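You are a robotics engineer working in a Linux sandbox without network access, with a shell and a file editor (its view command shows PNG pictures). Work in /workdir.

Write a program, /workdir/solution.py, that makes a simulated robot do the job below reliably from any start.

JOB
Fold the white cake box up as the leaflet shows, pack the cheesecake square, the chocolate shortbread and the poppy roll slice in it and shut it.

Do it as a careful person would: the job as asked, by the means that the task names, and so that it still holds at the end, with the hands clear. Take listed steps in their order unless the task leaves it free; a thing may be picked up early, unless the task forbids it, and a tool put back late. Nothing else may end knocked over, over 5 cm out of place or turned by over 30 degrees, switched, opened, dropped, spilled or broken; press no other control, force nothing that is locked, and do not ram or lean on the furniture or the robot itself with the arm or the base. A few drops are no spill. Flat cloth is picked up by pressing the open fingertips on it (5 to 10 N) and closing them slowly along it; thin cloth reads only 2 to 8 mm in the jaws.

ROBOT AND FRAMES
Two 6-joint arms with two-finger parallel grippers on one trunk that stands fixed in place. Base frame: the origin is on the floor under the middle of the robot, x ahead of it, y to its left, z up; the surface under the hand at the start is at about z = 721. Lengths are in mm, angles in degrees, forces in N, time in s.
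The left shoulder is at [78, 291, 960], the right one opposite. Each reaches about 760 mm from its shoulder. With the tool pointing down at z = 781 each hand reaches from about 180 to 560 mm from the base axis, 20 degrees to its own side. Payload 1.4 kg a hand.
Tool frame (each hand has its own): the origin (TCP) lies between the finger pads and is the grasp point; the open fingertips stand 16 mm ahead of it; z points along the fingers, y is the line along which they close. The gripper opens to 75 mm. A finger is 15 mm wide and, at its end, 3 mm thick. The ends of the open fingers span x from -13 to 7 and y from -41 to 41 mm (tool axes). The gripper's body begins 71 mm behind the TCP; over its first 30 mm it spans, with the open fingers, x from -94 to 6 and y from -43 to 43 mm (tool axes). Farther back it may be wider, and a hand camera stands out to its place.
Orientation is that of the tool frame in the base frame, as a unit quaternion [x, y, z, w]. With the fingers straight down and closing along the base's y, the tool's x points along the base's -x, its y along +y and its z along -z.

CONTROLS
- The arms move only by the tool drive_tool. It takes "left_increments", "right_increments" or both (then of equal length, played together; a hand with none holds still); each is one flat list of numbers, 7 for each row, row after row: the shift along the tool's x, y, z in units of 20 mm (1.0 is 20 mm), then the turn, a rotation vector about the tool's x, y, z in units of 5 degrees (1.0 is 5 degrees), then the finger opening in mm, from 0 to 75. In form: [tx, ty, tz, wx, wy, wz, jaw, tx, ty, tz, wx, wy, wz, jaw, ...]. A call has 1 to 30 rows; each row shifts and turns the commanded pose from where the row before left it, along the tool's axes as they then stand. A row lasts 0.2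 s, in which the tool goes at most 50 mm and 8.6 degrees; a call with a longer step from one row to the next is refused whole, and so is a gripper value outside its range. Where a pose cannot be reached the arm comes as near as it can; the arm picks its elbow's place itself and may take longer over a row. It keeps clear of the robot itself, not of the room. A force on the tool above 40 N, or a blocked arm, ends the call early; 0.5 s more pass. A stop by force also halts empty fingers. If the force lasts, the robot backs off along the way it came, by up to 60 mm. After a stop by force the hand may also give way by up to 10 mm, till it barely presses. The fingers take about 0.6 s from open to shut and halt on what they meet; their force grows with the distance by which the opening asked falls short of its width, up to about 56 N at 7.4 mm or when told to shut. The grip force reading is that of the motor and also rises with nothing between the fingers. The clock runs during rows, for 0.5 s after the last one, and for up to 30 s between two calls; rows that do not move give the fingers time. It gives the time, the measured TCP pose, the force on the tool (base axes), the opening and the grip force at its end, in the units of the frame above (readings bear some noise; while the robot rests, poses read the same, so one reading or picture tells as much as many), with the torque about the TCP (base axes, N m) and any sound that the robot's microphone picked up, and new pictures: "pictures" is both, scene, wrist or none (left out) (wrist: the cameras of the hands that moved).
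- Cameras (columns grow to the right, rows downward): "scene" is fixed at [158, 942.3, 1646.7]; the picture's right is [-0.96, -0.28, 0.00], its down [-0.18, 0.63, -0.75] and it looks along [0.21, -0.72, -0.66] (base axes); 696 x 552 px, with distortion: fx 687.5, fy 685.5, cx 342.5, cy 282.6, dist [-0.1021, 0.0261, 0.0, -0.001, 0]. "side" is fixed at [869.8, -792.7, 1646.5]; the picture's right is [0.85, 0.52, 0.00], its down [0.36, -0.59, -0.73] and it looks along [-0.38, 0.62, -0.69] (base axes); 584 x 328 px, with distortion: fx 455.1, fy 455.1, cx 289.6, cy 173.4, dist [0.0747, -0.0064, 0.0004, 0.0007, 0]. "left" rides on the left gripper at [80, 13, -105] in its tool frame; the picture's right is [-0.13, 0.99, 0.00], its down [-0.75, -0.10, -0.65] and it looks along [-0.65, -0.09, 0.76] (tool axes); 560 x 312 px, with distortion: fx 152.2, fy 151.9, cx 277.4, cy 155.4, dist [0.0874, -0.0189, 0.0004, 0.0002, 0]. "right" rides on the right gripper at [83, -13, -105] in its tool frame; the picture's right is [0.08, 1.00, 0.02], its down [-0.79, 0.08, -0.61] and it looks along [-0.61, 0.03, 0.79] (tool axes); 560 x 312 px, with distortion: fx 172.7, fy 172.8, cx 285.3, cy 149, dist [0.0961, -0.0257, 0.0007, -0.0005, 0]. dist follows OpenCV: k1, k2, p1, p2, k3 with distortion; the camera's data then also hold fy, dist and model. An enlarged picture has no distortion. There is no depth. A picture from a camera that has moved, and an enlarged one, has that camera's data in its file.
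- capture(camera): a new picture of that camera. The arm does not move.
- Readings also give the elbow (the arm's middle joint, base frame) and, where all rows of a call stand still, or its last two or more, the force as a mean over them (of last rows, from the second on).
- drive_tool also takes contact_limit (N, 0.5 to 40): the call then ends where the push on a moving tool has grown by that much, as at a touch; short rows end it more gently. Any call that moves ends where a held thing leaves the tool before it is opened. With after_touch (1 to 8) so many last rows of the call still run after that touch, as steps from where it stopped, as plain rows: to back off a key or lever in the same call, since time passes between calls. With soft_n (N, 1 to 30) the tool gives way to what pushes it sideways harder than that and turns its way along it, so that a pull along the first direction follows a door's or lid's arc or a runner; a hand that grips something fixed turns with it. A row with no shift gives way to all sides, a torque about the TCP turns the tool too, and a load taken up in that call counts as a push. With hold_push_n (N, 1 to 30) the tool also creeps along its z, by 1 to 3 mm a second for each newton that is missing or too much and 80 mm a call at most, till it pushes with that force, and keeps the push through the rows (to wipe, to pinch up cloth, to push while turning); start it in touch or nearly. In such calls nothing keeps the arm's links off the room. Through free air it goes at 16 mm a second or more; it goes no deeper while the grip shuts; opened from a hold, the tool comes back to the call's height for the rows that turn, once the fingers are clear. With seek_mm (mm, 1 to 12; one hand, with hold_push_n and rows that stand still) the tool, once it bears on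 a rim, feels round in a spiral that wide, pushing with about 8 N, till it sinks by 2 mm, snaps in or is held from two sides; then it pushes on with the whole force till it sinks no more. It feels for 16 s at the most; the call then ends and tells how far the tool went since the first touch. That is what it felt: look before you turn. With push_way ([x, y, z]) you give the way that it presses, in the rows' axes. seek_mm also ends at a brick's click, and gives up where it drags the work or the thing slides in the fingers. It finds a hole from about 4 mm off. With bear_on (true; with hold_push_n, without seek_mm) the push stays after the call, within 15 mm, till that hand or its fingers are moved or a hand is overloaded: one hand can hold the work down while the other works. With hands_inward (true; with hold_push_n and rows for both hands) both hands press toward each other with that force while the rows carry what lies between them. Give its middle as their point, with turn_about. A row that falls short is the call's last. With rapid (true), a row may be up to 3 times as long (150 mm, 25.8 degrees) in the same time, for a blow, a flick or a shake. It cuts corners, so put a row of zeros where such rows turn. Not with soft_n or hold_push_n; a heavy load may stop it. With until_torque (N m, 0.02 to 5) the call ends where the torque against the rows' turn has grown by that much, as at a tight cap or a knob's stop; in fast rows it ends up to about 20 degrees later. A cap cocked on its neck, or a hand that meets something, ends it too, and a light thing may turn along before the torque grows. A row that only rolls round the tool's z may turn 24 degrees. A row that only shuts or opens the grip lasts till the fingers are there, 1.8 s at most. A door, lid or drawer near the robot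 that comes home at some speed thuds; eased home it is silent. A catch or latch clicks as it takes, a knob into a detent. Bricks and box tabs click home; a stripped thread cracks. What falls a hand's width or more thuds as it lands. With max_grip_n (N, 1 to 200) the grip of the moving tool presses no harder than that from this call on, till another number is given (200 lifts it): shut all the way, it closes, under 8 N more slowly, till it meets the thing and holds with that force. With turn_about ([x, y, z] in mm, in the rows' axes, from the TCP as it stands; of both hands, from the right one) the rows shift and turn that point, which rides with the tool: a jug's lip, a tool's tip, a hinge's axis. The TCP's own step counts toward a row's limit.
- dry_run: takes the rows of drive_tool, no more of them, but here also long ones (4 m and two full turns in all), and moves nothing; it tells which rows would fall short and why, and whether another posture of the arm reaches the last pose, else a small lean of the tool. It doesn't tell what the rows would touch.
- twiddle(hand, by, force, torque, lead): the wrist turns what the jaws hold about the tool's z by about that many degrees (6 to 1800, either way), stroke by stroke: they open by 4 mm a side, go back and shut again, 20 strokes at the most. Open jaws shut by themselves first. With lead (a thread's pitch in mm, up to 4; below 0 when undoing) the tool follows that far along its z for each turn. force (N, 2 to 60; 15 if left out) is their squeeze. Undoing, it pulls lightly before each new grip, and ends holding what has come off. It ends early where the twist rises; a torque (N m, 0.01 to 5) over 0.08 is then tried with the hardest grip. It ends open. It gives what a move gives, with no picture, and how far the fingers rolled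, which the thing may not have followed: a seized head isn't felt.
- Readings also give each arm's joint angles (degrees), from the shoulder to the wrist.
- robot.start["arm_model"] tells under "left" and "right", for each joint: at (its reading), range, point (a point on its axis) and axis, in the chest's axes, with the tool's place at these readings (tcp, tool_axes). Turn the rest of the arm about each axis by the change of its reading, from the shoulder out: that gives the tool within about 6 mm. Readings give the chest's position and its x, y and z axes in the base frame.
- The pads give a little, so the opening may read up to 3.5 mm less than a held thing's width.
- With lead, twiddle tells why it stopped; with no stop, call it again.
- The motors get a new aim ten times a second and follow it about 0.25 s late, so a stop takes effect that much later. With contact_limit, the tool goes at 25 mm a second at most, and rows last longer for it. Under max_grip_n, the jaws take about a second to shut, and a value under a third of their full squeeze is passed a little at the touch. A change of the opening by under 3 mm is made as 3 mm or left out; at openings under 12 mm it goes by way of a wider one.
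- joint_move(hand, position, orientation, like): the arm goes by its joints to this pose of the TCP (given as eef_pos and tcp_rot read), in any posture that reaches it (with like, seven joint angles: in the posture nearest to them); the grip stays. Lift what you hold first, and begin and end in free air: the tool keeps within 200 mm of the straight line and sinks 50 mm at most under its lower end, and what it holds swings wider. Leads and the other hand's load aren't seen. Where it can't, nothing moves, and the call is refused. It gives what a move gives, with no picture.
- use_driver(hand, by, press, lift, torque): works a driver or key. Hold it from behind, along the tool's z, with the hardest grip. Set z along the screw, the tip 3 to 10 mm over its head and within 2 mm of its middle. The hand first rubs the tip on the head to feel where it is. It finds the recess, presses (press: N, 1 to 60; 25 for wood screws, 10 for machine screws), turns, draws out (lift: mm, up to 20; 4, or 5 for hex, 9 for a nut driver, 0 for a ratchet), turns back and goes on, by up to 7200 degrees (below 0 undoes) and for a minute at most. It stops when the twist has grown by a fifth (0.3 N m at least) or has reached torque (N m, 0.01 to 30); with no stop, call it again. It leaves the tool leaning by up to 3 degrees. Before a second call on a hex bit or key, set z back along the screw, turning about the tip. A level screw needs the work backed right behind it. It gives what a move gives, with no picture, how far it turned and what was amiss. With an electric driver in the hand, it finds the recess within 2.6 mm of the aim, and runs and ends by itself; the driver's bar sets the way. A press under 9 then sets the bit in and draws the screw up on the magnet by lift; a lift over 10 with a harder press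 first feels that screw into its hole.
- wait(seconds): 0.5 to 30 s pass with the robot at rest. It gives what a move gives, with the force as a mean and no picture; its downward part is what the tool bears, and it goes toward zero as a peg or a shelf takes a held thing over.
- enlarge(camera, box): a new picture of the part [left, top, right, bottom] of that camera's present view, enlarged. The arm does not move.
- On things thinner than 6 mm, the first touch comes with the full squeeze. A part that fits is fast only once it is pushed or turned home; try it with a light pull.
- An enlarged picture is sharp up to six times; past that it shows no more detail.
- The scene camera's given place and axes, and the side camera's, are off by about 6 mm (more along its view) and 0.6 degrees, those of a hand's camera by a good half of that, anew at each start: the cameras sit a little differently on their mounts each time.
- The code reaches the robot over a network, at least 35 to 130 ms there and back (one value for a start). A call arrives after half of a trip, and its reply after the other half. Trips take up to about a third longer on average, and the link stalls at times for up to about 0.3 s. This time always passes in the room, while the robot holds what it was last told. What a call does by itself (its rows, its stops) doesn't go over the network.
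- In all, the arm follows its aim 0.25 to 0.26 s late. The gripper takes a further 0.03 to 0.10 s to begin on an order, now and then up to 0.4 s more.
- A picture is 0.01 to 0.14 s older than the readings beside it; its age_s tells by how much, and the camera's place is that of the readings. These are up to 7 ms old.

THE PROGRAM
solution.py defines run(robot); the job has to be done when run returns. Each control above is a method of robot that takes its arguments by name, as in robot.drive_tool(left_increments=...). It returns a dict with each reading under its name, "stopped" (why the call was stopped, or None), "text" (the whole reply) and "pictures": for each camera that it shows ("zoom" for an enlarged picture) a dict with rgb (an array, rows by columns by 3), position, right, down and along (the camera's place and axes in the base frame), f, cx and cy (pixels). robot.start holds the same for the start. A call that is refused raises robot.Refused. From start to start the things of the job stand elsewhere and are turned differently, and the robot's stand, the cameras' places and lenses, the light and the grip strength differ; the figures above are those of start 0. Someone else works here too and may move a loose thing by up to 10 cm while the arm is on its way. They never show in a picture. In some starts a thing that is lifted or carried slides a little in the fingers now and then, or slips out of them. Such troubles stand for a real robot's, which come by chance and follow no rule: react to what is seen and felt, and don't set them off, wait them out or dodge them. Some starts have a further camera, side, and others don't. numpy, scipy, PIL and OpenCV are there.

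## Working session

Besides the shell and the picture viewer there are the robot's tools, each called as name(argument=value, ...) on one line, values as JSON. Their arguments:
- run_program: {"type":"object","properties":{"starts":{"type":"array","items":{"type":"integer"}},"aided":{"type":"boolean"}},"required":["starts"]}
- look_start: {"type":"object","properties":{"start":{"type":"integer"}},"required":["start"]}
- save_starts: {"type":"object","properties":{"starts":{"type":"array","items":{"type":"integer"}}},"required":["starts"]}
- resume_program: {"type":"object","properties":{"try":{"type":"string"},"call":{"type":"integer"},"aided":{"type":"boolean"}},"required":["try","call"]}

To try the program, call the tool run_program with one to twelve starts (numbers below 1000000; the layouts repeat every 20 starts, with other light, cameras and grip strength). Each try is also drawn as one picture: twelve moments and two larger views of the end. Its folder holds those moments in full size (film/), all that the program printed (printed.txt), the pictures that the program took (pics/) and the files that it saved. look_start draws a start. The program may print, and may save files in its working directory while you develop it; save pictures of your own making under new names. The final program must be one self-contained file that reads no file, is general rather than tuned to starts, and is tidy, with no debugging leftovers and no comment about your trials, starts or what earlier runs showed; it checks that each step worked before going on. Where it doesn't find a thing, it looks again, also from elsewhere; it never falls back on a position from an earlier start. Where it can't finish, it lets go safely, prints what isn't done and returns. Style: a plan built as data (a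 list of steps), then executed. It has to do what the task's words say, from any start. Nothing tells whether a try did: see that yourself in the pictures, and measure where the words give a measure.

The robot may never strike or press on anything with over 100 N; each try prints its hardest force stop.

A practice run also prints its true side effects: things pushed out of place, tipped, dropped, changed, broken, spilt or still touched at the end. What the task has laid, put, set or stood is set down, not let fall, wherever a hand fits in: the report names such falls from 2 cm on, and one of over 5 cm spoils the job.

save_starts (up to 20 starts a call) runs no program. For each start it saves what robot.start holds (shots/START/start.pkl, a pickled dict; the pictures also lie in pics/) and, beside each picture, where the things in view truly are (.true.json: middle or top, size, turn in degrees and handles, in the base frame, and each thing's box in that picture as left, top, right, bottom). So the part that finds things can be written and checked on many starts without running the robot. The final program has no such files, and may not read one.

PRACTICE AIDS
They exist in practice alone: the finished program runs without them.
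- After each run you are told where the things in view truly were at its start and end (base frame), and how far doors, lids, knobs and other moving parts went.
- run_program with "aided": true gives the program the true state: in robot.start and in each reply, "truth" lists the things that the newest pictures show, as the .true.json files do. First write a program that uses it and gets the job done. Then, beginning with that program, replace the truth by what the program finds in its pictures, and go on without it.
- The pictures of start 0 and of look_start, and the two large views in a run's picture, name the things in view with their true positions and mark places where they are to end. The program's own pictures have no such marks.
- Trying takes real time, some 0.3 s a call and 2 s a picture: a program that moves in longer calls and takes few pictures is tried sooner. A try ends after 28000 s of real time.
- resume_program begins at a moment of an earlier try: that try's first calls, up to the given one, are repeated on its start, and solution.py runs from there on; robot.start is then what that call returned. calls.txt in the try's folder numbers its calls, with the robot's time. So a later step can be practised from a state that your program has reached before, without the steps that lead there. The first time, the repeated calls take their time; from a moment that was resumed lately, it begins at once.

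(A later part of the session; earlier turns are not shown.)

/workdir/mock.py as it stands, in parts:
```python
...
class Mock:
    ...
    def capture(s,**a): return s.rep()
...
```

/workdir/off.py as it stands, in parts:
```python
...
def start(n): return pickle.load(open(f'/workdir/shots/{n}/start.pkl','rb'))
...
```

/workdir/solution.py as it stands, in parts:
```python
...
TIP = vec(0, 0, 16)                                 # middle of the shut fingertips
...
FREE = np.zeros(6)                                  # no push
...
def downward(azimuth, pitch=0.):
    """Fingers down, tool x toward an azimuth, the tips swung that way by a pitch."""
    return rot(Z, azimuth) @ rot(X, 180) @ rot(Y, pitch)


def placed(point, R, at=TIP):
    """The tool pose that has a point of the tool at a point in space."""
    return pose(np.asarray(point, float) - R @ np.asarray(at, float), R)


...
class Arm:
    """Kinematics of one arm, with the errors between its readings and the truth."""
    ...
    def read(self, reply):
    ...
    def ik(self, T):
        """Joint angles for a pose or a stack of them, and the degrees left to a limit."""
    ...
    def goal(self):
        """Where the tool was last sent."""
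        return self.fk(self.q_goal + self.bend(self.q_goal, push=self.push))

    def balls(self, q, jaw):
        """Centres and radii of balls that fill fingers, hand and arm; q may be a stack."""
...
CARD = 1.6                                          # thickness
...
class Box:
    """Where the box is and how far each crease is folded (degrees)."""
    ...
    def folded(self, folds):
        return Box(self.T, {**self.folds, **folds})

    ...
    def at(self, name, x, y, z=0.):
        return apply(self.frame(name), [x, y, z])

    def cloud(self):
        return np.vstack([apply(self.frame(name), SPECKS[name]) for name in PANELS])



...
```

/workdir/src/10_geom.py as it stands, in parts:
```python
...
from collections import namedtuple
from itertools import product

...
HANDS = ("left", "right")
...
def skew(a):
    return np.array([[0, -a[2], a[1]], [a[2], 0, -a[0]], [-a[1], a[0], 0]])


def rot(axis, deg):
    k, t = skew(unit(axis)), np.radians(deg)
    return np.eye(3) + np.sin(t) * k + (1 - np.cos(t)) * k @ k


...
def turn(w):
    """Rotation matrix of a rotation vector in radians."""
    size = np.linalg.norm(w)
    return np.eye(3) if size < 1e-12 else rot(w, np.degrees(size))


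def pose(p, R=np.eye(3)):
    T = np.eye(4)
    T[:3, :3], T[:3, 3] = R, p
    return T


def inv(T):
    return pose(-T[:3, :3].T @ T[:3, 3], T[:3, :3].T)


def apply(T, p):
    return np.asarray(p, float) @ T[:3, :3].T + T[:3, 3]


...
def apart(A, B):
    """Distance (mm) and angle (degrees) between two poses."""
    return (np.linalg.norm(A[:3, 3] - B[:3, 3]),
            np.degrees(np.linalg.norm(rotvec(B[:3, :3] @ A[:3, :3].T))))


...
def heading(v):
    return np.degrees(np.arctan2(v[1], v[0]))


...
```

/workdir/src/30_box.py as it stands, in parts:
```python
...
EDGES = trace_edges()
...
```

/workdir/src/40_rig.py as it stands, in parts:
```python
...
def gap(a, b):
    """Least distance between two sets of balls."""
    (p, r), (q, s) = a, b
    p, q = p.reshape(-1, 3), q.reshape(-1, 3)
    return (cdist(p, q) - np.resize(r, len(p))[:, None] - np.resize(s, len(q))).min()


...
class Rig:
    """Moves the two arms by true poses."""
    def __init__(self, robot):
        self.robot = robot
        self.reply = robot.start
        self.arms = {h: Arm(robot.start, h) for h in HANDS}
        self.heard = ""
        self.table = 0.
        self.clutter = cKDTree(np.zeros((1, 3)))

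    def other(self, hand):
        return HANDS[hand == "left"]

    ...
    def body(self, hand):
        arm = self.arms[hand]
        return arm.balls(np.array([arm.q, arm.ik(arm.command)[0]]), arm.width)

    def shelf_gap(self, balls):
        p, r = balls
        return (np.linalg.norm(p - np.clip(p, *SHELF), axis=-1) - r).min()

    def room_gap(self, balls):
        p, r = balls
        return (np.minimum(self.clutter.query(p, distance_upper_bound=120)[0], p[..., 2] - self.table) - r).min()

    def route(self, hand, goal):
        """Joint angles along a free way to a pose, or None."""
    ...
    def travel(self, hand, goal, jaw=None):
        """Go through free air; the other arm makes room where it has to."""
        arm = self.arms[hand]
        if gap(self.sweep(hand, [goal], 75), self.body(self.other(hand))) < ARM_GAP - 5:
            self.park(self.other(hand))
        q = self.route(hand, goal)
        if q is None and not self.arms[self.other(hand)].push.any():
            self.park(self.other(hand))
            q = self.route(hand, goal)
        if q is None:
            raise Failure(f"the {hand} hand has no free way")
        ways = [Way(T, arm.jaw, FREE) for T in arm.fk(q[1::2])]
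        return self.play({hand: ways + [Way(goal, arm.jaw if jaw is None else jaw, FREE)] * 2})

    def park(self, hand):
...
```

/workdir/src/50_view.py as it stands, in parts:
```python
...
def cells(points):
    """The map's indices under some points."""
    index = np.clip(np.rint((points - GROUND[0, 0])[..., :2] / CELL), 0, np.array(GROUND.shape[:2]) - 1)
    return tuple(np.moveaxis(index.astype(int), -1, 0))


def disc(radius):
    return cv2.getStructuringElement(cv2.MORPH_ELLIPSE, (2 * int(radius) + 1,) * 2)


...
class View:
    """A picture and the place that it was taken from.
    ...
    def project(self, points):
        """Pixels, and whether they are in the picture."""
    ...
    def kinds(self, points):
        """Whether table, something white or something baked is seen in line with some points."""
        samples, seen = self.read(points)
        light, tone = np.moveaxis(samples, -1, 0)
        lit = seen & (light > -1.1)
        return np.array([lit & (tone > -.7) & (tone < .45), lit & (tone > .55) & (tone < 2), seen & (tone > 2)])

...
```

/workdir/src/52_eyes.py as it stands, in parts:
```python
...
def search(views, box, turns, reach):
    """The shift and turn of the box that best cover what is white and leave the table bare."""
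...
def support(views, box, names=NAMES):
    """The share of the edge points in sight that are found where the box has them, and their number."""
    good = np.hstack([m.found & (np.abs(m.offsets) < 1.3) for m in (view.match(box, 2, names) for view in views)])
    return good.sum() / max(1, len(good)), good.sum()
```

```bash
cd /workdir && cat > src/56_look.py <<'E'


# ---------------------------------------------------------------- looking

TALL = 290.                                         # taken for the height of what can't be seen past


def footprint(points):
    """The cells of the map under a cloud of points."""
    marks = np.zeros(GROUND.shape[:2], np.uint8)
    marks[cells(points)] = 1
    return cv2.morphologyEx(marks, cv2.MORPH_CLOSE, np.ones((5, 5))) > 0


def chart_room(views, table, known):
    """Where the table lies bare, and how high things may stand elsewhere.

    Whatever stands on a cell is lower than any ray that passes over it and ends on the table."""
    blue, white, baked = sum(view.kinds(GROUND + table * Z) * 1 for view in views)
    bare = np.uint8(known | (blue >= np.clip((white + baked) / 2, 1, 3)))
    bare = cv2.morphologyEx(cv2.morphologyEx(bare, cv2.MORPH_CLOSE, disc(2)), cv2.MORPH_OPEN, disc(1))
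    patches = cv2.connectedComponents(bare)[1]
    bare = np.isin(patches, np.unique(patches[known])) & (bare > 0)
    heights = np.full(bare.shape, TALL, np.float32)
    for height in (110, 80, 55, 35, 20, 10):
        heights[sum(view.kinds(GROUND + (table + height) * Z)[0] * 1 for view in views) >= 2] = height
    before = (np.cumsum(bare, 0) == 0) & (bare.any(0) | (GROUND[..., 0] < 250))
    heights[bare | before] = 0
    return bare, before, cv2.medianBlur(cv2.morphologyEx(heights, cv2.MORPH_OPEN, disc(2)), 5)


class Eyes:
    """Keeps track of the box and of what stands round it."""

    def __init__(self, rig):
        self.rig, self.box = rig, None
        self.views = [View(picture, rig.table, rig.arms.get(camera))
                      for camera, picture in rig.robot.start["pictures"].items()]

    def snap(self, camera):
        reply = self.rig.robot.capture(camera=camera)
        return View(reply["pictures"][camera], self.rig.table, self.rig.arms.get(camera))

    def overview(self):
        """Pictures of the whole table from both hands."""
        rig, views = self.rig, []
        for hand in sorted(HANDS, key=lambda h: rig.arms[h].side * rig.arms[h].goal[1, 3]):
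            arm = rig.arms[hand]
            rig.park(rig.other(hand))
            rig.travel(hand, placed([290, 70 * arm.side, rig.table + 215], downward(180, 8)), 75)
            views.append(self.snap(hand))
            rig.park(hand)
            views.append(self.snap(hand))
        return views

    def chart(self):
        self.bare, self.before, heights = chart_room(self.views, self.rig.table, footprint(self.box.cloud()))
        self.heights = heights
        spots, heights = GROUND[::3, ::3] + self.rig.table * Z, heights[::3, ::3]
        self.rig.things = cKDTree(np.vstack([(spots + np.minimum(z, heights)[..., None] * Z)[heights > z - 20]
                                             for z in np.arange(20, TALL + 20, 20)]))

    def stances(self, hand, count):
        """Postures from which pictures of the blank tell most about an arm's errors."""
        rig, arm, random = self.rig, self.rig.arms[hand], np.random.default_rng(1)
        probe, choices = copy(next(view for view in self.views if view.arm is arm)), []
        outline, beside = apply(self.box.T, EDGES.point[EDGES.cut]), rig.body(rig.other(hand))
        for _ in range(3000):
            tip = self.box.at("base", *random.uniform([-140, -350, 65], [140, 200, 170]))
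            T = placed(tip, turn(random.uniform(-.65, .65, 3) * [1, 1, 0]) @ downward(random.uniform(0, 360)))
            q, spare = arm.ik(T)
            if spare < 12 or len(choices) >= 12 * count:
                continue
            balls, probe.posture = arm.balls(q, 75), (q, 0., FREE)
            probe.T = T @ probe.mount
            pixels, seen = probe.project(outline)
            if (np.mean(seen & (pixels[:, 1] < probe.c[1] + 10)) > .4 and rig.shelf_gap(balls) > 25
                    and rig.room_gap(balls) > 45 and gap(balls, beside) > 45):
                sway = probe.sway()
                sway = np.r_[sway[:3] - skew(tip) @ sway[3:], 300 * sway[3:]]
                choices.append((T, q, np.c_[sway, np.eye(6)[:, :3], np.r_[np.cross(Z, tip), 300 * Z] / 57]))
        doubt, chosen = np.diag(np.r_[Arm.SPREAD, 5, 5, 5, .5] ** 2), []
        for _ in range(min(count, len(choices))):
            gains = [np.linalg.det(np.eye(6) + J @ doubt @ J.T) for _, _, J in choices]
            chosen.append(choices.pop(int(np.argmax(gains))))
            J = chosen[-1][2]
            doubt = np.linalg.inv(np.linalg.inv(doubt) + J.T @ J)
        while chosen:
            yield chosen.pop(int(np.argmin([np.abs(q - arm.q).sum() for _, q, _ in chosen])))[0]

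    def survey(self):
        """Find the flat blank, and learn the arms' errors from its known outline."""
        rig, arms = self.rig, list(self.rig.arms.values())
        self.views += self.overview()
        box = search(self.views, Box(pose([350, 0, rig.table + CARD / 2])), range(0, 360, 4), 600)
        self.box = fit(self.views, box, {}, (24, 18, 12, 8, 5, 3, 2), arms)[0]
        rig.table = self.box.T[2, 3] - CARD / 2
        self.chart()
        for hand in HANDS:
            for T in self.stances(hand, 10):
                if rig.route(hand, T) is not None:
                    rig.travel(hand, T)
                    self.views.append(self.snap(hand))
            rig.park(hand)
        self.box = fit(self.views, self.box, {}, (12, 8, 5, 3, 2, 2), arms)[0]
        rig.table = self.box.T[2, 3] - CARD / 2
        self.chart()
E
python3 - <<'E'
s=open('/workdir/src/40_rig.py').read()
s=s.replace("self.table = 0.\n        self.clutter = cKDTree(np.zeros((1, 3)))","self.table = 721.\n        self.clutter = self.things = cKDTree(np.zeros((1, 3)))")
s=s.replace("""        return (np.minimum(self.clutter.query(p, distance_upper_bound=120)[0], p[..., 2] - self.table) - r).min()""",
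"""        return (np.min([p[..., 2] - self.table, *(tree.query(p, distance_upper_bound=100)[0]
                                                  for tree in (self.clutter, self.things))], 0) - r).min()""")
s=s.replace("""            q = self.route(hand, goal)
            if q is not None:
                return self.play""","""            if max(apart(arm.goal, goal)) < 3:
                return
            q = self.route(hand, goal)
            if q is not None:
                return self.play""")
open('/workdir/src/40_rig.py','w').write(s)
s=open('/workdir/src/10_geom.py').read()
s=s.replace("from itertools","from copy import copy\nfrom itertools")
open('/workdir/src/10_geom.py','w').write(s)
E
cat > exp/dbg.py <<'E'
import pickle,time,traceback
np.set_printoptions(precision=1,suppress=True,linewidth=200,legacy='1.25')
LOG=open('log.txt','w')
def note(*a): print(*[np.round(x,1) if isinstance(x,float) else x for x in a],file=LOG,flush=True)
SH={'left side':'sF','right side':'sN','left front ear':'feF','right front ear':'feN','left back ear':'beF','right back ear':'beN','front wall':'fw','wall top':'wt','inner wall':'iw','back wall':'bw','lid':'lid','left lid wing':'wF','right lid wing':'wN','lid flap':'fl'}
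def myname(n): return n.replace('left','far').replace('right','near').replace('lid ','')
AB={myname(k):v for k,v in SH.items()}
LAST={}; TRUE={'box':Box(np.eye(4))}
def soak(r):
    b=TRUE['box']; T=b.T; f=dict(b.folds)
    for t in r.get('truth') or []:
        if t['name']=='white cake box': T=pose(t['centre'],rot(Z,t['yaw']-180)); TRUE['tilt']=t['tilt']
        elif t['name'][15:] in SH and 'now' in t: f[myname(t['name'][15:])]=t['now']
        elif 'box' not in t['name']: TRUE[t['name']]=t
    b=Box(T,f)
    for t in r.get('truth') or []:
        if t['name']=='white cake box lid' and not any(u['name'].endswith('back wall') for u in r['truth']):
            a=np.arange(0,100,1.); b=b.folded({'back wall':a[np.argmin([np.linalg.norm(b.folded({'back wall':x}).at('lid',0,-227.6)-t['centre']) for x in a])]})
    TRUE['box']=b
def tstr(full=False):
    b=TRUE['box']; s=''
    for k,v in [('box',"[%.0f,%.0f,%.0f]y%.0ft%s"%(*b.T[:3,3],heading(b.T[:3,0]),TRUE.get('tilt')))]+[(AB[n],'=%d'%round(b.folds[n])) for n in AB]:
        if LAST.get(k,'=0')!=v or (full and v!='=0'): s+=k+v+' '
        LAST[k]=v
    return s
DBG={'on':True,'n':0,'views':[],'looks':[],'eyes':None}
def trace(rig,paths):
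    r=rig.reply; o=f"    #{DBG['n']}"; e=DBG['eyes']; Bi=inv(e.box.T) if e and e.box else np.eye(4)
    f=lambda v:'['+' '.join('%.0f'%x for x in v)+']'
    for h in paths:
        a=rig.arms[h]; p=apply(Bi@a.pose,TIP)
        o+=f" {h[0]}{f(p)} e{f(p-apply(Bi@a.goal,TIP))} w{a.width:.1f}"+(f" g{a.grip:.0f}" if a.grip>1 else '')
    ex={k:v for k,v in r.items() if v is not None and not k.startswith(('left_','right_','chest','left joints','right joints')) and k not in('text','time','pictures','truth','arm_model')}
    if DBG['on'] or ex: note(o,tstr() if r.get('truth') else '',ex or '')
class Counted:
    def __init__(s,robot): s.r=robot; s.start=robot.start; s.Refused=robot.Refused; soak(s.start)
    def __getattr__(s,k):
        def f(**a): DBG['n']+=1; r=getattr(s.r,k)(**a); soak(r); return r
        return f
_vi=View.__init__
def _init(s,picture,table,arm=None):
    _vi(s,picture,table,arm); s.id=len(DBG['views']); b=TRUE['box']
    p=dict(picture); p['rgb']=cv2.imencode('.png',np.asarray(p['rgb']))[1]
    DBG['views'].append((p,table,arm and (arm.name,arm.q,arm.way,arm.push),b.T,b.folds,DBG['n']))
View.__init__=_init
def xyw(b): return np.r_[b.T[:3,3],heading(b.T[:3,0])]
def dump(rig,eyes,**more):
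    S={k:v for k,v in rig.robot.start.items() if k!='pictures'}
    pickle.dump(dict(start=S,views=DBG['views'],looks=DBG['looks'],errors={h:a.errors for h,a in rig.arms.items()},table=rig.table,
        box=eyes.box and (eyes.box.T,eyes.box.folds),true={k:v for k,v in TRUE.items() if k!='box'},**more),open('d.pkl','wb'))
MOCK=[]
E
cat > exp/g1.py <<'E'
def run(robot):
    robot=Counted(robot); rig=Rig(robot); eyes=DBG['eyes']=Eyes(rig); DBG['on']=False
    try: eyes.survey()
    finally: dump(rig,eyes)
    note('cal',xyw(eyes.box)-xyw(TRUE['box']),np.array([support([v],eyes.box)[0] for v in eyes.views]).min(),len(eyes.views),rig.reply['time'],time.process_time())
E
cat > mk <<'E'
#!/bin/bash
cat src/*.py exp/dbg.py exp/$1.py > solution.py; python3 -m py_compile solution.py
E
./mk g1 && python3 mock.py 9; cat log.txt | cut -c1-200 | tail -3
```

```text
calls 55 sim 107 cpu 8
cal [306.6  33.8 730.5  17.5] 0.7 28 107.1 9.1
```

run_program(starts=[20,21,22,23,24,25,26,27,28,29,30,31], aided=true)

```text
start 20: the program ran to its end; ended at 117 s after 54 calls; force stops 0; side effects: none; picture: runs/049_start20/film.png
truly, at the start (base frame, mm): white cake box middle [351.0, 98.0, 722.0], turned 177.0 degrees; cheesecake square middle [565.0, 124.0, 735.0], turned -146.0 degrees; white cake box inside top [351.0, 97.0, 723.0], turned 177.0 degrees; chocolate shortbread middle [541.0, -19.0, 734.0], turned 62.0 degrees; poppy roll slice middle [508.0, -118.0, 733.0], turned -67.0 degrees; white cake box front wall middle [357.0, 214.0, 722.0], turned to -0.0 degrees (shut 90.0, open 0.0); white cake box wall top middle [358.0, 242.0, 722.0], turned to -0.0 degrees (shut 90.0, open 0.0); white cake box inner wall middle [360.0, 270.0, 722.0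], turned to -0.0 degrees (shut 90.0, open 0.0); white cake box right front ear middle [245.0, 220.0, 722.0], turned to -0.0 degrees (shut 90.0, open 0.0); white cake box left front ear middle [469.0, 209.0, 722.0], turned to -0.0 degrees (shut 90.0, open 0.0); white cake box right side middle [239.0, 104.0, 722.0], turned to 0.0 degrees (shut 90.0, open 0.0); white cake box left side middle [463.0, 92.0, 722.0], turned to 0.0 degrees (shut 90.0, open 0.0); white cake box right lid wing middle [236.0, -128.0, 722.0], turned to 0.0 degrees (shut 90.0, open 0.0); white cake box right back ear middle [234.0, -11.0, 722.0], turned to 0.0 degrees (shut 90.0, open 0.0); white cake box lid middle [340.0, -129.0, 722.0], turned to 0.0 degrees (shut 90.0, open 0.0); white cake box back wall middle [345.0, -17.0, 722.0], turned to -0.0 degrees (shut 90.0, open 0.0)
truly, at the end (base frame, mm): white cake box middle [351.0, 98.0, 722.0], turned 177.0 degrees; cheesecake square middle [565.0, 124.0, 735.0], turned -146.0 degrees; white cake box inside top [351.0, 97.0, 723.0], turned 177.0 degrees; chocolate shortbread middle [541.0, -19.0, 734.0], turned 62.0 degrees; poppy roll slice middle [508.0, -118.0, 733.0], turned -67.0 degrees; white cake box right front ear middle [245.0, 220.0, 722.0], turned to -0.0 degrees (shut 90.0, open 0.0); white cake box inner wall middle [360.0, 270.0, 722.0], turned to -0.0 degrees (shut 90.0, open 0.0); white cake box lid flap middle [334.0, -237.0, 722.0], turned to 0.0 degrees (shut 90.0, open 0.0); white cake box wall top middle [358.0, 242.0, 722.0], turned to -0.0 degrees (shut 90.0, open 0.0); fork middle [133.0, -510.0, 768.0], turned -11.0 degrees; white cake box front wall middle [357.0, 214.0, 722.0], turned to -0.0 degrees (shut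 90.0, open 0.0); white cake box right lid wing middle [236.0, -128.0, 722.0], turned to 0.0 degrees (shut 90.0, open 0.0); white cake box lid middle [340.0, -129.0, 722.0], turned to 0.0 degrees (shut 90.0, open 0.0); white cake box right side middle [239.0, 104.0, 722.0], turned to 0.0 degrees (shut 90.0, open 0.0); white cake box left front ear middle [469.0, 209.0, 722.0], turned to -0.0 degrees (shut 90.0, open 0.0); white cake box left lid wing middle [443.0, -138.0, 722.0], turned to 0.0 degrees (shut 90.0, open 0.0)
truly, parts that move: white cake box front wall turns from 90 (shut) to 0 (open) degrees: -0 at the start, -0 to -0 on the way, -0 at the end; white cake box wall top turns from 90 (shut) to 0 (open) degrees: -0 at the start, -0 to -0 on the way, -0 at the end; white cake box inner wall turns from 90 (shut) to 0 (open) degrees: -0 at the start, -0 to -0 on the way, -0 at the end; white cake box right front ear turns from 90 (shut) to 0 (open) degrees: -0 at the start, -0 to -0 on the way, -0 at the end; white cake box left front ear turns from 90 (shut) to 0 (open) degrees: -0 at the start, -0 to -0 on the way, -0 at the end; white cake box right side turns from 90 (shut) to 0 (open) degrees: 0 at the start, 0 to 0 on the way, 0 at the end; white cake box left side turns from 90 (shut) to 0 (open) degrees: 0 at the start, 0 to 0 on the way, 0 at the end; white cake box right lid wing turns from 90 (shut) to 0 (open) degrees: 0 at the start, 0 to 0 on the way, 0 at the end

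start 21: the program ran to its end; ended at 104 s after 51 calls; force stops 0; side effects: none; picture: runs/049_start21/film.png
truly, at the start (base frame, mm): white cake box middle [369.0, -15.0, 712.0], turned -176.0 degrees; cheesecake square middle [559.0, 89.0, 725.0], turned -57.0 degrees; white cake box inside top [369.0, -16.0, 713.0], turned -176.0 degrees; chocolate shortbread middle [583.0, -20.0, 723.0], turned -81.0 degrees; poppy roll slice middle [581.0, -111.0, 723.0], turned -71.0 degrees; white cake box right back ear middle [264.0, -136.0, 712.0], turned to 0.0 degrees (shut 90.0, open 0.0); white cake box wall top middle [359.0, 129.0, 712.0], turned to -0.0 degrees (shut 90.0, open 0.0); white cake box inner wall middle [358.0, 157.0, 712.0], turned to -0.0 degrees (shut 90.0, open 0.0); white cake box back wall middle [376.0, -130.0, 712.0], turned to -0.0 degrees (shut 90.0, open 0.0); white cake box front wall middle [361.0, 101.0, 712.0], turned to -0.0 degrees (shut 90.0, open 0.0); white cake box right front ear middle [250.0, 95.0, 712.0], turned to -0.0 degrees (shut 90.0, open 0.0); white cake box right side middle [257.0, -22.0, 712.0], turned to 0.0 degrees (shut 90.0, open 0.0); white cake box right lid wing middle [280.0, -252.0, 712.0], turned to 0.0 degrees (shut 90.0, open 0.0); white cake box lid middle [383.0, -242.0, 712.0], turned to 0.0 degrees (shut 90.0, open 0.0); white cake box left front ear middle [473.0, 109.0, 712.0], turned to -0.0 degrees (shut 90.0, open 0.0); white cake box left back ear middle [487.0, -122.0, 712.0], turned to 0.0 degrees (shut 90.0, open 0.0)
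truly, at the end (base frame, mm): white cake box middle [369.0, -15.0, 712.0], turned -176.0 degrees; cheesecake square middle [559.0, 89.0, 725.0], turned -57.0 degrees; white cake box inside top [369.0, -16.0, 713.0], turned -176.0 degrees; chocolate shortbread middle [583.0, -20.0, 723.0], turned -81.0 degrees; poppy roll slice middle [581.0, -111.0, 723.0], turned -71.0 degrees; white cake box right lid wing middle [280.0, -252.0, 712.0], turned to 0.0 degrees (shut 90.0, open 0.0); white cake box lid flap middle [390.0, -350.0, 712.0], turned to 0.0 degrees (shut 90.0, open 0.0); white cake box lid middle [383.0, -242.0, 712.0], turned to 0.0 degrees (shut 90.0, open 0.0); white cake box right back ear middle [264.0, -136.0, 712.0], turned to 0.0 degrees (shut 90.0, open 0.0); white cake box inner wall middle [358.0, 157.0, 712.0], turned to -0.0 degrees (shut 90.0, open 0.0); white cake box wall top middle [359.0, 129.0, 712.0], turned to -0.0 degrees (shut 90.0, open 0.0); white cake box back wall middle [376.0, -130.0, 712.0], turned to -0.0 degrees (shut 90.0, open 0.0); fork middle [337.0, -596.0, 757.0], turned 6.0 degrees; white cake box right front ear middle [250.0, 95.0, 712.0], turned to -0.0 degrees (shut 90.0, open 0.0); white cake box left lid wing middle [486.0, -239.0, 712.0], turned to 0.0 degrees (shut 90.0, open 0.0); white cake box front wall middle [361.0, 101.0, 712.0], turned to -0.0 degrees (shut 90.0, open 0.0)
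truly, parts that move: white cake box right back ear turns from 90 (shut) to 0 (open) degrees: 0 at the start, 0 to 0 on the way, 0 at the end; white cake box wall top turns from 90 (shut) to 0 (open) degrees: -0 at the start, -0 to -0 on the way, -0 at the end; white cake box inner wall turns from 90 (shut) to 0 (open) degrees: -0 at the start, -0 to -0 on the way, -0 at the end; white cake box back wall turns from 90 (shut) to 0 (open) degrees: -0 at the start, -0 to -0 on the way, -0 at the end; white cake box front wall turns from 90 (shut) to 0 (open) degrees: -0 at the start, -0 to -0 on the way, -0 at the end; white cake box right front ear turns from 90 (shut) to 0 (open) degrees: -0 at the start, -0 to -0 on the way, -0 at the end; white cake box right side turns from 90 (shut) to 0 (open) degrees: 0 at the start, 0 to 0 on the way, 0 at the end; white cake box right lid wing turns from 90 (shut) to 0 (open) degrees: 0 at the start, 0 to 0 on the way, 0 at the end

start 22: the program ran to its end; ended at 110 s after 53 calls; force stops 0; side effects: none; picture: runs/049_start22/film.png
truly, at the start (base frame, mm): white cake box middle [308.0, 171.0, 714.0], turned -174.0 degrees; cheesecake square middle [480.0, 250.0, 727.0], turned 11.0 degrees; white cake box inside top [308.0, 169.0, 715.0], turned -174.0 degrees; chocolate shortbread middle [465.0, 411.0, 722.0], turned 90.0 degrees; poppy roll slice middle [507.0, 70.0, 725.0], turned -1.0 degrees; white cake box back wall middle [319.0, 55.0, 714.0], turned to -0.0 degrees (shut 90.0, open 0.0); white cake box lid middle [330.0, -56.0, 714.0], turned to 0.0 degrees (shut 90.0, open 0.0); white cake box right lid wing middle [228.0, -70.0, 714.0], turned to 0.0 degrees (shut 90.0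, open 0.0); white cake box right back ear middle [208.0, 45.0, 714.0], turned to 0.0 degrees (shut 90.0, open 0.0); white cake box front wall middle [297.0, 286.0, 714.0], turned to -0.0 degrees (shut 90.0, open 0.0); white cake box wall top middle [294.0, 314.0, 714.0], turned to -0.0 degrees (shut 90.0, open 0.0); white cake box inner wall middle [291.0, 342.0, 714.0], turned to -0.0 degrees (shut 90.0, open 0.0); white cake box right front ear middle [185.0, 275.0, 714.0], turned to -0.0 degrees (shut 90.0, open 0.0); white cake box left lid wing middle [434.0, -50.0, 714.0], turned to 0.0 degrees (shut 90.0, open 0.0); white cake box left back ear middle [430.0, 67.0, 714.0], turned to 0.0 degrees (shut 90.0, open 0.0); white cake box lid flap middle [341.0, -163.0, 714.0], turned to 0.0 degrees (shut 90.0, open 0.0)
truly, at the end (base frame, mm): white cake box middle [308.0, 171.0, 714.0], turned -174.0 degrees; cheesecake square middle [480.0, 250.0, 727.0], turned 11.0 degrees; white cake box inside top [308.0, 169.0, 715.0], turned -174.0 degrees; chocolate shortbread middle [465.0, 411.0, 722.0], turned 90.0 degrees; poppy roll slice middle [507.0, 70.0, 725.0], turned -1.0 degrees; fork middle [351.0, -408.0, 759.0], turned 13.0 degrees; white cake box inner wall middle [291.0, 342.0, 714.0], turned to -0.0 degrees (shut 90.0, open 0.0); white cake box wall top middle [294.0, 314.0, 714.0], turned to -0.0 degrees (shut 90.0, open 0.0); white cake box front wall middle [297.0, 286.0, 714.0], turned to -0.0 degrees (shut 90.0, open 0.0); white cake box right front ear middle [185.0, 275.0, 714.0], turned to -0.0 degrees (shut 90.0, open 0.0); white cake box left front ear middle [408.0, 297.0, 714.0], turned to -0.0 degrees (shut 90.0, open 0.0); white cake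 box lid flap middle [341.0, -163.0, 714.0], turned to 0.0 degrees (shut 90.0, open 0.0); white cake box right side middle [196.0, 160.0, 714.0], turned to 0.0 degrees (shut 90.0, open 0.0); white cake box left side middle [420.0, 182.0, 714.0], turned to 0.0 degrees (shut 90.0, open 0.0); boiled egg half middle [435.0, -571.0, 769.0], turned -165.0 degrees; soup plate middle [438.0, -589.0, 777.0], turned -95.0 degrees
truly, parts that move: white cake box back wall turns from 90 (shut) to 0 (open) degrees: -0 at the start, -0 to -0 on the way, -0 at the end; white cake box lid turns from 90 (shut) to 0 (open) degrees: 0 at the start, 0 to 0 on the way, 0 at the end; white cake box right lid wing turns from 90 (shut) to 0 (open) degrees: 0 at the start, 0 to 0 on the way, 0 at the end; white cake box right back ear turns from 90 (shut) to 0 (open) degrees: 0 at the start, 0 to 0 on the way, 0 at the end; white cake box front wall turns from 90 (shut) to 0 (open) degrees: -0 at the start, -0 to -0 on the way, -0 at the end; white cake box wall top turns from 90 (shut) to 0 (open) degrees: -0 at the start, -0 to -0 on the way, -0 at the end; white cake box inner wall turns from 90 (shut) to 0 (open) degrees: -0 at the start, -0 to -0 on the way, -0 at the end; white cake box right front ear turns from 90 (shut) to 0 (open) degrees: -0 at the start, -0 to -0 on the way, -0 at the end

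start 23: the program ran to its end; ended at 107 s after 52 calls; force stops 0; side effects: none; picture: runs/049_start23/film.png
truly, at the start (base frame, mm): white cake box middle [406.0, 162.0, 727.0], turned 155.0 degrees; cheesecake square middle [568.0, 65.0, 739.0], turned -177.0 degrees; white cake box inside top [406.0, 161.0, 728.0], turned 155.0 degrees; chocolate shortbread middle [495.0, -126.0, 739.0], turned -112.0 degrees; poppy roll slice middle [546.0, -44.0, 739.0], turned 101.0 degrees; white cake box left lid wing middle [402.0, -92.0, 727.0], turned to 0.0 degrees (shut 90.0, open 0.0); white cake box lid flap middle [265.0, -143.0, 727.0], turned to 0.0 degrees (shut 90.0, open 0.0); white cake box lid middle [310.0, -45.0, 727.0], turned to 0.0 degrees (shut 90.0, open 0.0); white cake box left back ear middle [459.0, 10.0, 727.0], turned to 0.0 degrees (shut 90.0, open 0.0); white cake box right back ear middle [256.0, 104.0, 727.0], turned to 0.0 degrees (shut 90.0, open 0.0); white cake box right side middle [304.0, 209.0, 727.0], turned to 0.0 degrees (shut 90.0, open 0.0); white cake box back wall middle [357.0, 57.0, 727.0], turned to -0.0 degrees (shut 90.0, open 0.0); white cake box right lid wing middle [215.0, -5.0, 727.0], turned to 0.0 degrees (shut 90.0, open 0.0); leaflet middle [653.0, -248.0, 859.0], turned -107.0 degrees; white cake box right front ear middle [354.0, 314.0, 727.0], turned to -0.0 degrees (shut 90.0, open 0.0); white cake box front wall middle [455.0, 267.0, 727.0], turned to -0.0 degrees (shut 90.0, open 0.0)
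truly, at the end (base frame, mm): white cake box middle [406.0, 162.0, 727.0], turned 155.0 degrees; cheesecake square middle [568.0, 65.0, 739.0], turned -177.0 degrees; white cake box inside top [406.0, 161.0, 728.0], turned 155.0 degrees; chocolate shortbread middle [495.0, -126.0, 739.0], turned -112.0 degrees; poppy roll slice middle [546.0, -44.0, 739.0], turned 101.0 degrees; white cake box right front ear middle [354.0, 314.0, 727.0], turned to -0.0 degrees (shut 90.0, open 0.0); white cake box right side middle [304.0, 209.0, 727.0], turned to 0.0 degrees (shut 90.0, open 0.0); fork middle [109.0, -486.0, 773.0], turned -15.0 degrees; white cake box lid flap middle [265.0, -143.0, 727.0], turned to 0.0 degrees (shut 90.0, open 0.0); white cake box front wall middle [455.0, 267.0, 727.0], turned to -0.0 degrees (shut 90.0, open 0.0); white cake box wall top middle [467.0, 292.0, 727.0], turned to -0.0 degrees (shut 90.0, open 0.0); white cake box inner wall middle [478.0, 318.0, 727.0], turned to -0.0 degrees (shut 90.0, open 0.0); white cake box right back ear middle [256.0, 104.0, 727.0], turned to 0.0 degrees (shut 90.0, open 0.0); white cake box left lid wing middle [402.0, -92.0, 727.0], turned to 0.0 degrees (shut 90.0, open 0.0); folded daffodil napkin middle [494.0, -584.0, 838.0], turned 118.0 degrees; white cake box lid middle [310.0, -45.0, 727.0], turned to 0.0 degrees (shut 90.0, open 0.0)
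truly, parts that move: white cake box left lid wing turns from 90 (shut) to 0 (open) degrees: 0 at the start, 0 to 0 on the way, 0 at the end; white cake box lid flap turns from 90 (shut) to 0 (open) degrees: 0 at the start, 0 to 0 on the way, 0 at the end; white cake box lid turns from 90 (shut) to 0 (open) degrees: 0 at the start, 0 to 0 on the way, 0 at the end; white cake box left back ear turns from 90 (shut) to 0 (open) degrees: 0 at the start, 0 to 0 on the way, 0 at the end; white cake box right back ear turns from 90 (shut) to 0 (open) degrees: 0 at the start, 0 to 0 on the way, 0 at the end; white cake box right side turns from 90 (shut) to 0 (open) degrees: 0 at the start, 0 to 0 on the way, 0 at the end; white cake box back wall turns from 90 (shut) to 0 (open) degrees: -0 at the start, -0 to -0 on the way, -0 at the end; white cake box right lid wing turns from 90 (shut) to 0 (open) degrees: 0 at the start, 0 to 0 on the way, 0 at the end

start 24: the program ran to its end; ended at 110 s after 52 calls; force stops 0; side effects: none; picture: runs/049_start24/film.png
truly, at the start (base frame, mm): white cake box middle [399.0, -67.0, 725.0], turned -179.0 degrees; cheesecake square middle [650.0, 23.0, 735.0], turned 171.0 degrees; white cake box inside top [399.0, -68.0, 726.0], turned -179.0 degrees; chocolate shortbread middle [607.0, -240.0, 736.0], turned 90.0 degrees; poppy roll slice middle [529.0, -297.0, 737.0], turned 88.0 degrees; white cake box right front ear middle [286.0, 48.0, 725.0], turned to -0.0 degrees (shut 90.0, open 0.0); white cake box right side middle [287.0, -68.0, 725.0], turned to 0.0 degrees (shut 90.0, open 0.0); white cake box front wall middle [398.0, 49.0, 725.0], turned to -0.0 degrees (shut 90.0, open 0.0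); white cake box wall top middle [397.0, 77.0, 725.0], turned to 0.0 degrees (shut 90.0, open 0.0); white cake box inner wall middle [397.0, 105.0, 725.0], turned to 0.0 degrees (shut 90.0, open 0.0); white cake box right lid wing middle [299.0, -300.0, 725.0], turned to 0.0 degrees (shut 90.0, open 0.0); white cake box right back ear middle [289.0, -183.0, 725.0], turned to 0.0 degrees (shut 90.0, open 0.0); white cake box lid middle [402.0, -295.0, 725.0], turned to 0.0 degrees (shut 90.0, open 0.0); white cake box back wall middle [401.0, -183.0, 725.0], turned to 0.0 degrees (shut 90.0, open 0.0); white cake box left front ear middle [509.0, 51.0, 725.0], turned to -0.0 degrees (shut 90.0, open 0.0); white cake box left side middle [511.0, -65.0, 725.0], turned to -0.0 degrees (shut 90.0, open 0.0)
truly, at the end (base frame, mm): white cake box middle [399.0, -67.0, 725.0], turned -179.0 degrees; cheesecake square middle [650.0, 23.0, 735.0], turned 171.0 degrees; white cake box inside top [399.0, -68.0, 726.0], turned -179.0 degrees; chocolate shortbread middle [607.0, -240.0, 736.0], turned 90.0 degrees; poppy roll slice middle [529.0, -297.0, 737.0], turned 88.0 degrees; white cake box right lid wing middle [299.0, -300.0, 725.0], turned to 0.0 degrees (shut 90.0, open 0.0); white cake box lid middle [402.0, -295.0, 725.0], turned to 0.0 degrees (shut 90.0, open 0.0); white cake box right back ear middle [289.0, -183.0, 725.0], turned to 0.0 degrees (shut 90.0, open 0.0); white cake box lid flap middle [404.0, -403.0, 725.0], turned to -0.0 degrees (shut 90.0, open 0.0); white cake box back wall middle [401.0, -183.0, 725.0], turned to 0.0 degrees (shut 90.0, open 0.0); white cake box left lid wing middle [505.0, -297.0, 725.0], turned to -0.0 degrees (shut 90.0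, open 0.0); white cake box inner wall middle [397.0, 105.0, 725.0], turned to 0.0 degrees (shut 90.0, open 0.0); white cake box right side middle [287.0, -68.0, 725.0], turned to 0.0 degrees (shut 90.0, open 0.0); white cake box wall top middle [397.0, 77.0, 725.0], turned to 0.0 degrees (shut 90.0, open 0.0); white cake box right front ear middle [286.0, 48.0, 725.0], turned to -0.0 degrees (shut 90.0, open 0.0); white cake box left back ear middle [512.0, -180.0, 725.0], turned to 0.0 degrees (shut 90.0, open 0.0)
truly, parts that move: white cake box right front ear turns from 90 (shut) to 0 (open) degrees: -0 at the start, -0 to -0 on the way, -0 at the end; white cake box right side turns from 90 (shut) to 0 (open) degrees: 0 at the start, 0 to 0 on the way, 0 at the end; white cake box front wall turns from 90 (shut) to 0 (open) degrees: -0 at the start, -0 to -0 on the way, -0 at the end; white cake box wall top turns from 90 (shut) to 0 (open) degrees: 0 at the start, 0 to 0 on the way, 0 at the end; white cake box inner wall turns from 90 (shut) to 0 (open) degrees: 0 at the start, 0 to 0 on the way, 0 at the end; white cake box right lid wing turns from 90 (shut) to 0 (open) degrees: 0 at the start, 0 to 0 on the way, 0 at the end; white cake box right back ear turns from 90 (shut) to 0 (open) degrees: 0 at the start, 0 to 0 on the way, 0 at the end; white cake box lid turns from 90 (shut) to 0 (open) degrees: 0 at the start, 0 to 0 on the way, 0 at the end

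start 25: the program ran to its end; ended at 126 s after 55 calls; force stops 0; side effects: none; picture: runs/049_start25/film.png
truly, at the start (base frame, mm): white cake box middle [418.0, -66.0, 721.0], turned 171.0 degrees; cheesecake square middle [598.0, 92.0, 734.0], turned -85.0 degrees; white cake box inside top [418.0, -67.0, 722.0], turned 171.0 degrees; chocolate shortbread middle [497.0, 199.0, 730.0], turned 73.0 degrees; poppy roll slice middle [683.0, -8.0, 733.0], turned -28.0 degrees; white cake box right side middle [308.0, -49.0, 721.0], turned to 0.0 degrees (shut 90.0, open 0.0); white cake box right back ear middle [290.0, -162.0, 721.0], turned to 0.0 degrees (shut 90.0, open 0.0); white cake box back wall middle [400.0, -180.0, 721.0], turned to -0.0 degrees (shut 90.0, open 0.0); white cake box right front ear middle [326.0, 66.0, 721.0], turned to -0.0 degrees (shut 90.0, open 0.0); white cake box inner wall middle [445.0, 104.0, 721.0], turned to -0.0 degrees (shut 90.0, open 0.0); white cake box front wall middle [437.0, 48.0, 721.0], turned to -0.0 degrees (shut 90.0, open 0.0); white cake box right lid wing middle [280.0, -279.0, 721.0], turned to 0.0 degrees (shut 90.0, open 0.0); white cake box wall top middle [441.0, 76.0, 721.0], turned to -0.0 degrees (shut 90.0, open 0.0); white cake box lid middle [383.0, -291.0, 721.0], turned to -0.0 degrees (shut 90.0, open 0.0); white cake box left side middle [529.0, -84.0, 721.0], turned to -0.0 degrees (shut 90.0, open 0.0); white cake box left back ear middle [511.0, -197.0, 721.0], turned to 0.0 degrees (shut 90.0, open 0.0)
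truly, at the end (base frame, mm): white cake box middle [418.0, -66.0, 721.0], turned 171.0 degrees; cheesecake square middle [598.0, 92.0, 734.0], turned -85.0 degrees; white cake box inside top [418.0, -67.0, 722.0], turned 171.0 degrees; chocolate shortbread middle [497.0, 199.0, 730.0], turned 73.0 degrees; poppy roll slice middle [683.0, -8.0, 733.0], turned -28.0 degrees; white cake box right lid wing middle [280.0, -279.0, 721.0], turned to 0.0 degrees (shut 90.0, open 0.0); white cake box lid flap middle [366.0, -398.0, 721.0], turned to -0.0 degrees (shut 90.0, open 0.0); white cake box lid middle [383.0, -291.0, 721.0], turned to -0.0 degrees (shut 90.0, open 0.0); white cake box right back ear middle [290.0, -162.0, 721.0], turned to 0.0 degrees (shut 90.0, open 0.0); white cake box back wall middle [400.0, -180.0, 721.0], turned to -0.0 degrees (shut 90.0, open 0.0); white cake box left lid wing middle [484.0, -311.0, 721.0], turned to 0.0 degrees (shut 90.0, open 0.0); leaflet middle [559.0, 371.0, 853.0], turned 130.0 degrees; white cake box right front ear middle [326.0, 66.0, 721.0], turned to -0.0 degrees (shut 90.0, open 0.0); white cake box left back ear middle [511.0, -197.0, 721.0], turned to 0.0 degrees (shut 90.0, open 0.0); white cake box right side middle [308.0, -49.0, 721.0], turned to 0.0 degrees (shut 90.0, open 0.0); white cake box inner wall middle [445.0, 104.0, 721.0], turned to -0.0 degrees (shut 90.0, open 0.0)
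truly, parts that move: white cake box right side turns from 90 (shut) to 0 (open) degrees: 0 at the start, 0 to 0 on the way, 0 at the end; white cake box right back ear turns from 90 (shut) to 0 (open) degrees: 0 at the start, 0 to 0 on the way, 0 at the end; white cake box back wall turns from 90 (shut) to 0 (open) degrees: -0 at the start, -0 to -0 on the way, -0 at the end; white cake box right front ear turns from 90 (shut) to 0 (open) degrees: -0 at the start, -0 to -0 on the way, -0 at the end; white cake box inner wall turns from 90 (shut) to 0 (open) degrees: -0 at the start, -0 to -0 on the way, -0 at the end; white cake box front wall turns from 90 (shut) to 0 (open) degrees: -0 at the start, -0 to -0 on the way, -0 at the end; white cake box right lid wing turns from 90 (shut) to 0 (open) degrees: 0 at the start, 0 to 0 on the way, 0 at the end; white cake box wall top turns from 90 (shut) to 0 (open) degrees: -0 at the start, -0 to -0 on the way, -0 at the end

start 26: the program ran to its end; ended at 105 s after 52 calls; force stops 0; side effects: none; picture: runs/049_start26/film.png
truly, at the start (base frame, mm): white cake box middle [329.0, -12.0, 727.0], turned -179.0 degrees; cheesecake square middle [522.0, -16.0, 739.0], turned 129.0 degrees; white cake box inside top [329.0, -13.0, 728.0], turned -179.0 degrees; chocolate shortbread middle [519.0, 185.0, 737.0], turned -122.0 degrees; poppy roll slice middle [567.0, -105.0, 739.0], turned -83.0 degrees; white cake box back wall middle [332.0, -128.0, 727.0], turned to -0.0 degrees (shut 90.0, open 0.0); white cake box inner wall middle [325.0, 160.0, 727.0], turned to -0.0 degrees (shut 90.0, open 0.0); white cake box wall top middle [326.0, 132.0, 727.0], turned to -0.0 degrees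 (shut 90.0, open 0.0); white cake box front wall middle [327.0, 104.0, 727.0], turned to -0.0 degrees (shut 90.0, open 0.0); white cake box right back ear middle [220.0, -130.0, 727.0], turned to 0.0 degrees (shut 90.0, open 0.0); white cake box right front ear middle [215.0, 102.0, 727.0], turned to -0.0 degrees (shut 90.0, open 0.0); white cake box lid middle [335.0, -240.0, 727.0], turned to 0.0 degrees (shut 90.0, open 0.0); white cake box right lid wing middle [232.0, -246.0, 727.0], turned to 0.0 degrees (shut 90.0, open 0.0); white cake box left back ear middle [444.0, -124.0, 727.0], turned to 0.0 degrees (shut 90.0, open 0.0); white cake box right side middle [217.0, -15.0, 727.0], turned to 0.0 degrees (shut 90.0, open 0.0); white cake box left front ear middle [438.0, 107.0, 727.0], turned to -0.0 degrees (shut 90.0, open 0.0)
truly, at the end (base frame, mm): white cake box middle [329.0, -12.0, 727.0], turned -179.0 degrees; cheesecake square middle [522.0, -16.0, 739.0], turned 129.0 degrees; white cake box inside top [329.0, -13.0, 728.0], turned -179.0 degrees; chocolate shortbread middle [519.0, 185.0, 737.0], turned -122.0 degrees; poppy roll slice middle [567.0, -105.0, 739.0], turned -83.0 degrees; white cake box lid flap middle [337.0, -347.0, 727.0], turned to 0.0 degrees (shut 90.0, open 0.0); white cake box right lid wing middle [232.0, -246.0, 727.0], turned to 0.0 degrees (shut 90.0, open 0.0); white cake box lid middle [335.0, -240.0, 727.0], turned to 0.0 degrees (shut 90.0, open 0.0); white cake box inner wall middle [325.0, 160.0, 727.0], turned to -0.0 degrees (shut 90.0, open 0.0); white cake box left lid wing middle [438.0, -241.0, 727.0], turned to 0.0 degrees (shut 90.0, open 0.0); white cake box wall top middle [326.0, 132.0, 727.0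], turned to -0.0 degrees (shut 90.0, open 0.0); white cake box right back ear middle [220.0, -130.0, 727.0], turned to 0.0 degrees (shut 90.0, open 0.0); white cake box back wall middle [332.0, -128.0, 727.0], turned to -0.0 degrees (shut 90.0, open 0.0); fork middle [317.0, -600.0, 773.0], turned 6.0 degrees; white cake box front wall middle [327.0, 104.0, 727.0], turned to -0.0 degrees (shut 90.0, open 0.0); white cake box right front ear middle [215.0, 102.0, 727.0], turned to -0.0 degrees (shut 90.0, open 0.0)
truly, parts that move: white cake box back wall turns from 90 (shut) to 0 (open) degrees: -0 at the start, -0 to -0 on the way, -0 at the end; white cake box inner wall turns from 90 (shut) to 0 (open) degrees: -0 at the start, -0 to -0 on the way, -0 at the end; white cake box wall top turns from 90 (shut) to 0 (open) degrees: -0 at the start, -0 to -0 on the way, -0 at the end; white cake box front wall turns from 90 (shut) to 0 (open) degrees: -0 at the start, -0 to -0 on the way, -0 at the end; white cake box right back ear turns from 90 (shut) to 0 (open) degrees: 0 at the start, 0 to 0 on the way, 0 at the end; white cake box right front ear turns from 90 (shut) to 0 (open) degrees: -0 at the start, -0 to -0 on the way, -0 at the end; white cake box lid turns from 90 (shut) to 0 (open) degrees: 0 at the start, 0 to 0 on the way, 0 at the end; white cake box right lid wing turns from 90 (shut) to 0 (open) degrees: 0 at the start, 0 to 0 on the way, 0 at the end

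start 27: the program ran to its end; ended at 113 s after 53 calls; force stops 0; side effects: none; picture: runs/049_start27/film.png
truly, at the start (base frame, mm): white cake box middle [356.0, 236.0, 721.0], turned -178.0 degrees; cheesecake square middle [510.0, -99.0, 732.0], turned 75.0 degrees; white cake box inside top [356.0, 235.0, 722.0], turned -178.0 degrees; chocolate shortbread middle [543.0, 101.0, 733.0], turned -89.0 degrees; poppy roll slice middle [534.0, 275.0, 733.0], turned 113.0 degrees; white cake box right lid wing middle [260.0, 2.0, 721.0], turned to 0.0 degrees (shut 90.0, open 0.0); white cake box lid middle [363.0, 9.0, 721.0], turned to 0.0 degrees (shut 90.0, open 0.0); white cake box lid flap middle [366.0, -99.0, 721.0], turned to 0.0 degrees (shut 90.0, open 0.0); white cake box right back ear middle [248.0, 118.0, 721.0], turned to 0.0 degrees (shut 90.0, open 0.0); white cake box back wall middle [360.0, 121.0, 721.0], turned to -0.0 degrees (shut 90.0, open 0.0); white cake box left lid wing middle [466.0, 8.0, 721.0], turned to 0.0 degrees (shut 90.0, open 0.0); white cake box right side middle [244.0, 233.0, 721.0], turned to 0.0 degrees (shut 90.0, open 0.0); white cake box right front ear middle [241.0, 349.0, 721.0], turned to -0.0 degrees (shut 90.0, open 0.0); white cake box front wall middle [353.0, 352.0, 721.0], turned to -0.0 degrees (shut 90.0, open 0.0); white cake box wall top middle [352.0, 380.0, 721.0], turned to -0.0 degrees (shut 90.0, open 0.0); white cake box left back ear middle [471.0, 124.0, 721.0], turned to 0.0 degrees (shut 90.0, open 0.0)
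truly, at the end (base frame, mm): white cake box middle [356.0, 236.0, 721.0], turned -178.0 degrees; cheesecake square middle [510.0, -99.0, 732.0], turned 75.0 degrees; white cake box inside top [356.0, 235.0, 722.0], turned -178.0 degrees; chocolate shortbread middle [543.0, 101.0, 733.0], turned -89.0 degrees; poppy roll slice middle [534.0, 275.0, 733.0], turned 113.0 degrees; fork middle [260.0, -468.0, 766.0], turned 2.0 degrees; white cake box right front ear middle [241.0, 349.0, 721.0], turned to -0.0 degrees (shut 90.0, open 0.0); white cake box front wall middle [353.0, 352.0, 721.0], turned to -0.0 degrees (shut 90.0, open 0.0); white cake box wall top middle [352.0, 380.0, 721.0], turned to -0.0 degrees (shut 90.0, open 0.0); white cake box inner wall middle [351.0, 408.0, 721.0], turned to -0.0 degrees (shut 90.0, open 0.0); white cake box right side middle [244.0, 233.0, 721.0], turned to 0.0 degrees (shut 90.0, open 0.0); white cake box left front ear middle [465.0, 356.0, 721.0], turned to -0.0 degrees (shut 90.0, open 0.0); white cake box left side middle [468.0, 239.0, 721.0], turned to 0.0 degrees (shut 90.0, open 0.0); white cake box right back ear middle [248.0, 118.0, 721.0], turned to 0.0 degrees (shut 90.0, open 0.0); white cake box back wall middle [360.0, 121.0, 721.0], turned to -0.0 degrees (shut 90.0, open 0.0); white cake box lid flap middle [366.0, -99.0, 721.0], turned to 0.0 degrees (shut 90.0, open 0.0)
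truly, parts that move: white cake box right lid wing turns from 90 (shut) to 0 (open) degrees: 0 at the start, 0 to 0 on the way, 0 at the end; white cake box lid turns from 90 (shut) to 0 (open) degrees: 0 at the start, 0 to 0 on the way, 0 at the end; white cake box lid flap turns from 90 (shut) to 0 (open) degrees: 0 at the start, 0 to 0 on the way, 0 at the end; white cake box right back ear turns from 90 (shut) to 0 (open) degrees: 0 at the start, 0 to 0 on the way, 0 at the end; white cake box back wall turns from 90 (shut) to 0 (open) degrees: -0 at the start, -0 to -0 on the way, -0 at the end; white cake box left lid wing turns from 90 (shut) to 0 (open) degrees: 0 at the start, 0 to 0 on the way, 0 at the end; white cake box right side turns from 90 (shut) to 0 (open) degrees: 0 at the start, 0 to 0 on the way, 0 at the end; white cake box right front ear turns from 90 (shut) to 0 (open) degrees: -0 at the start, -0 to -0 on the way, -0 at the end

start 28: the program ran to its end; ended at 117 s after 53 calls; force stops 0; side effects: none; picture: runs/049_start28/film.png
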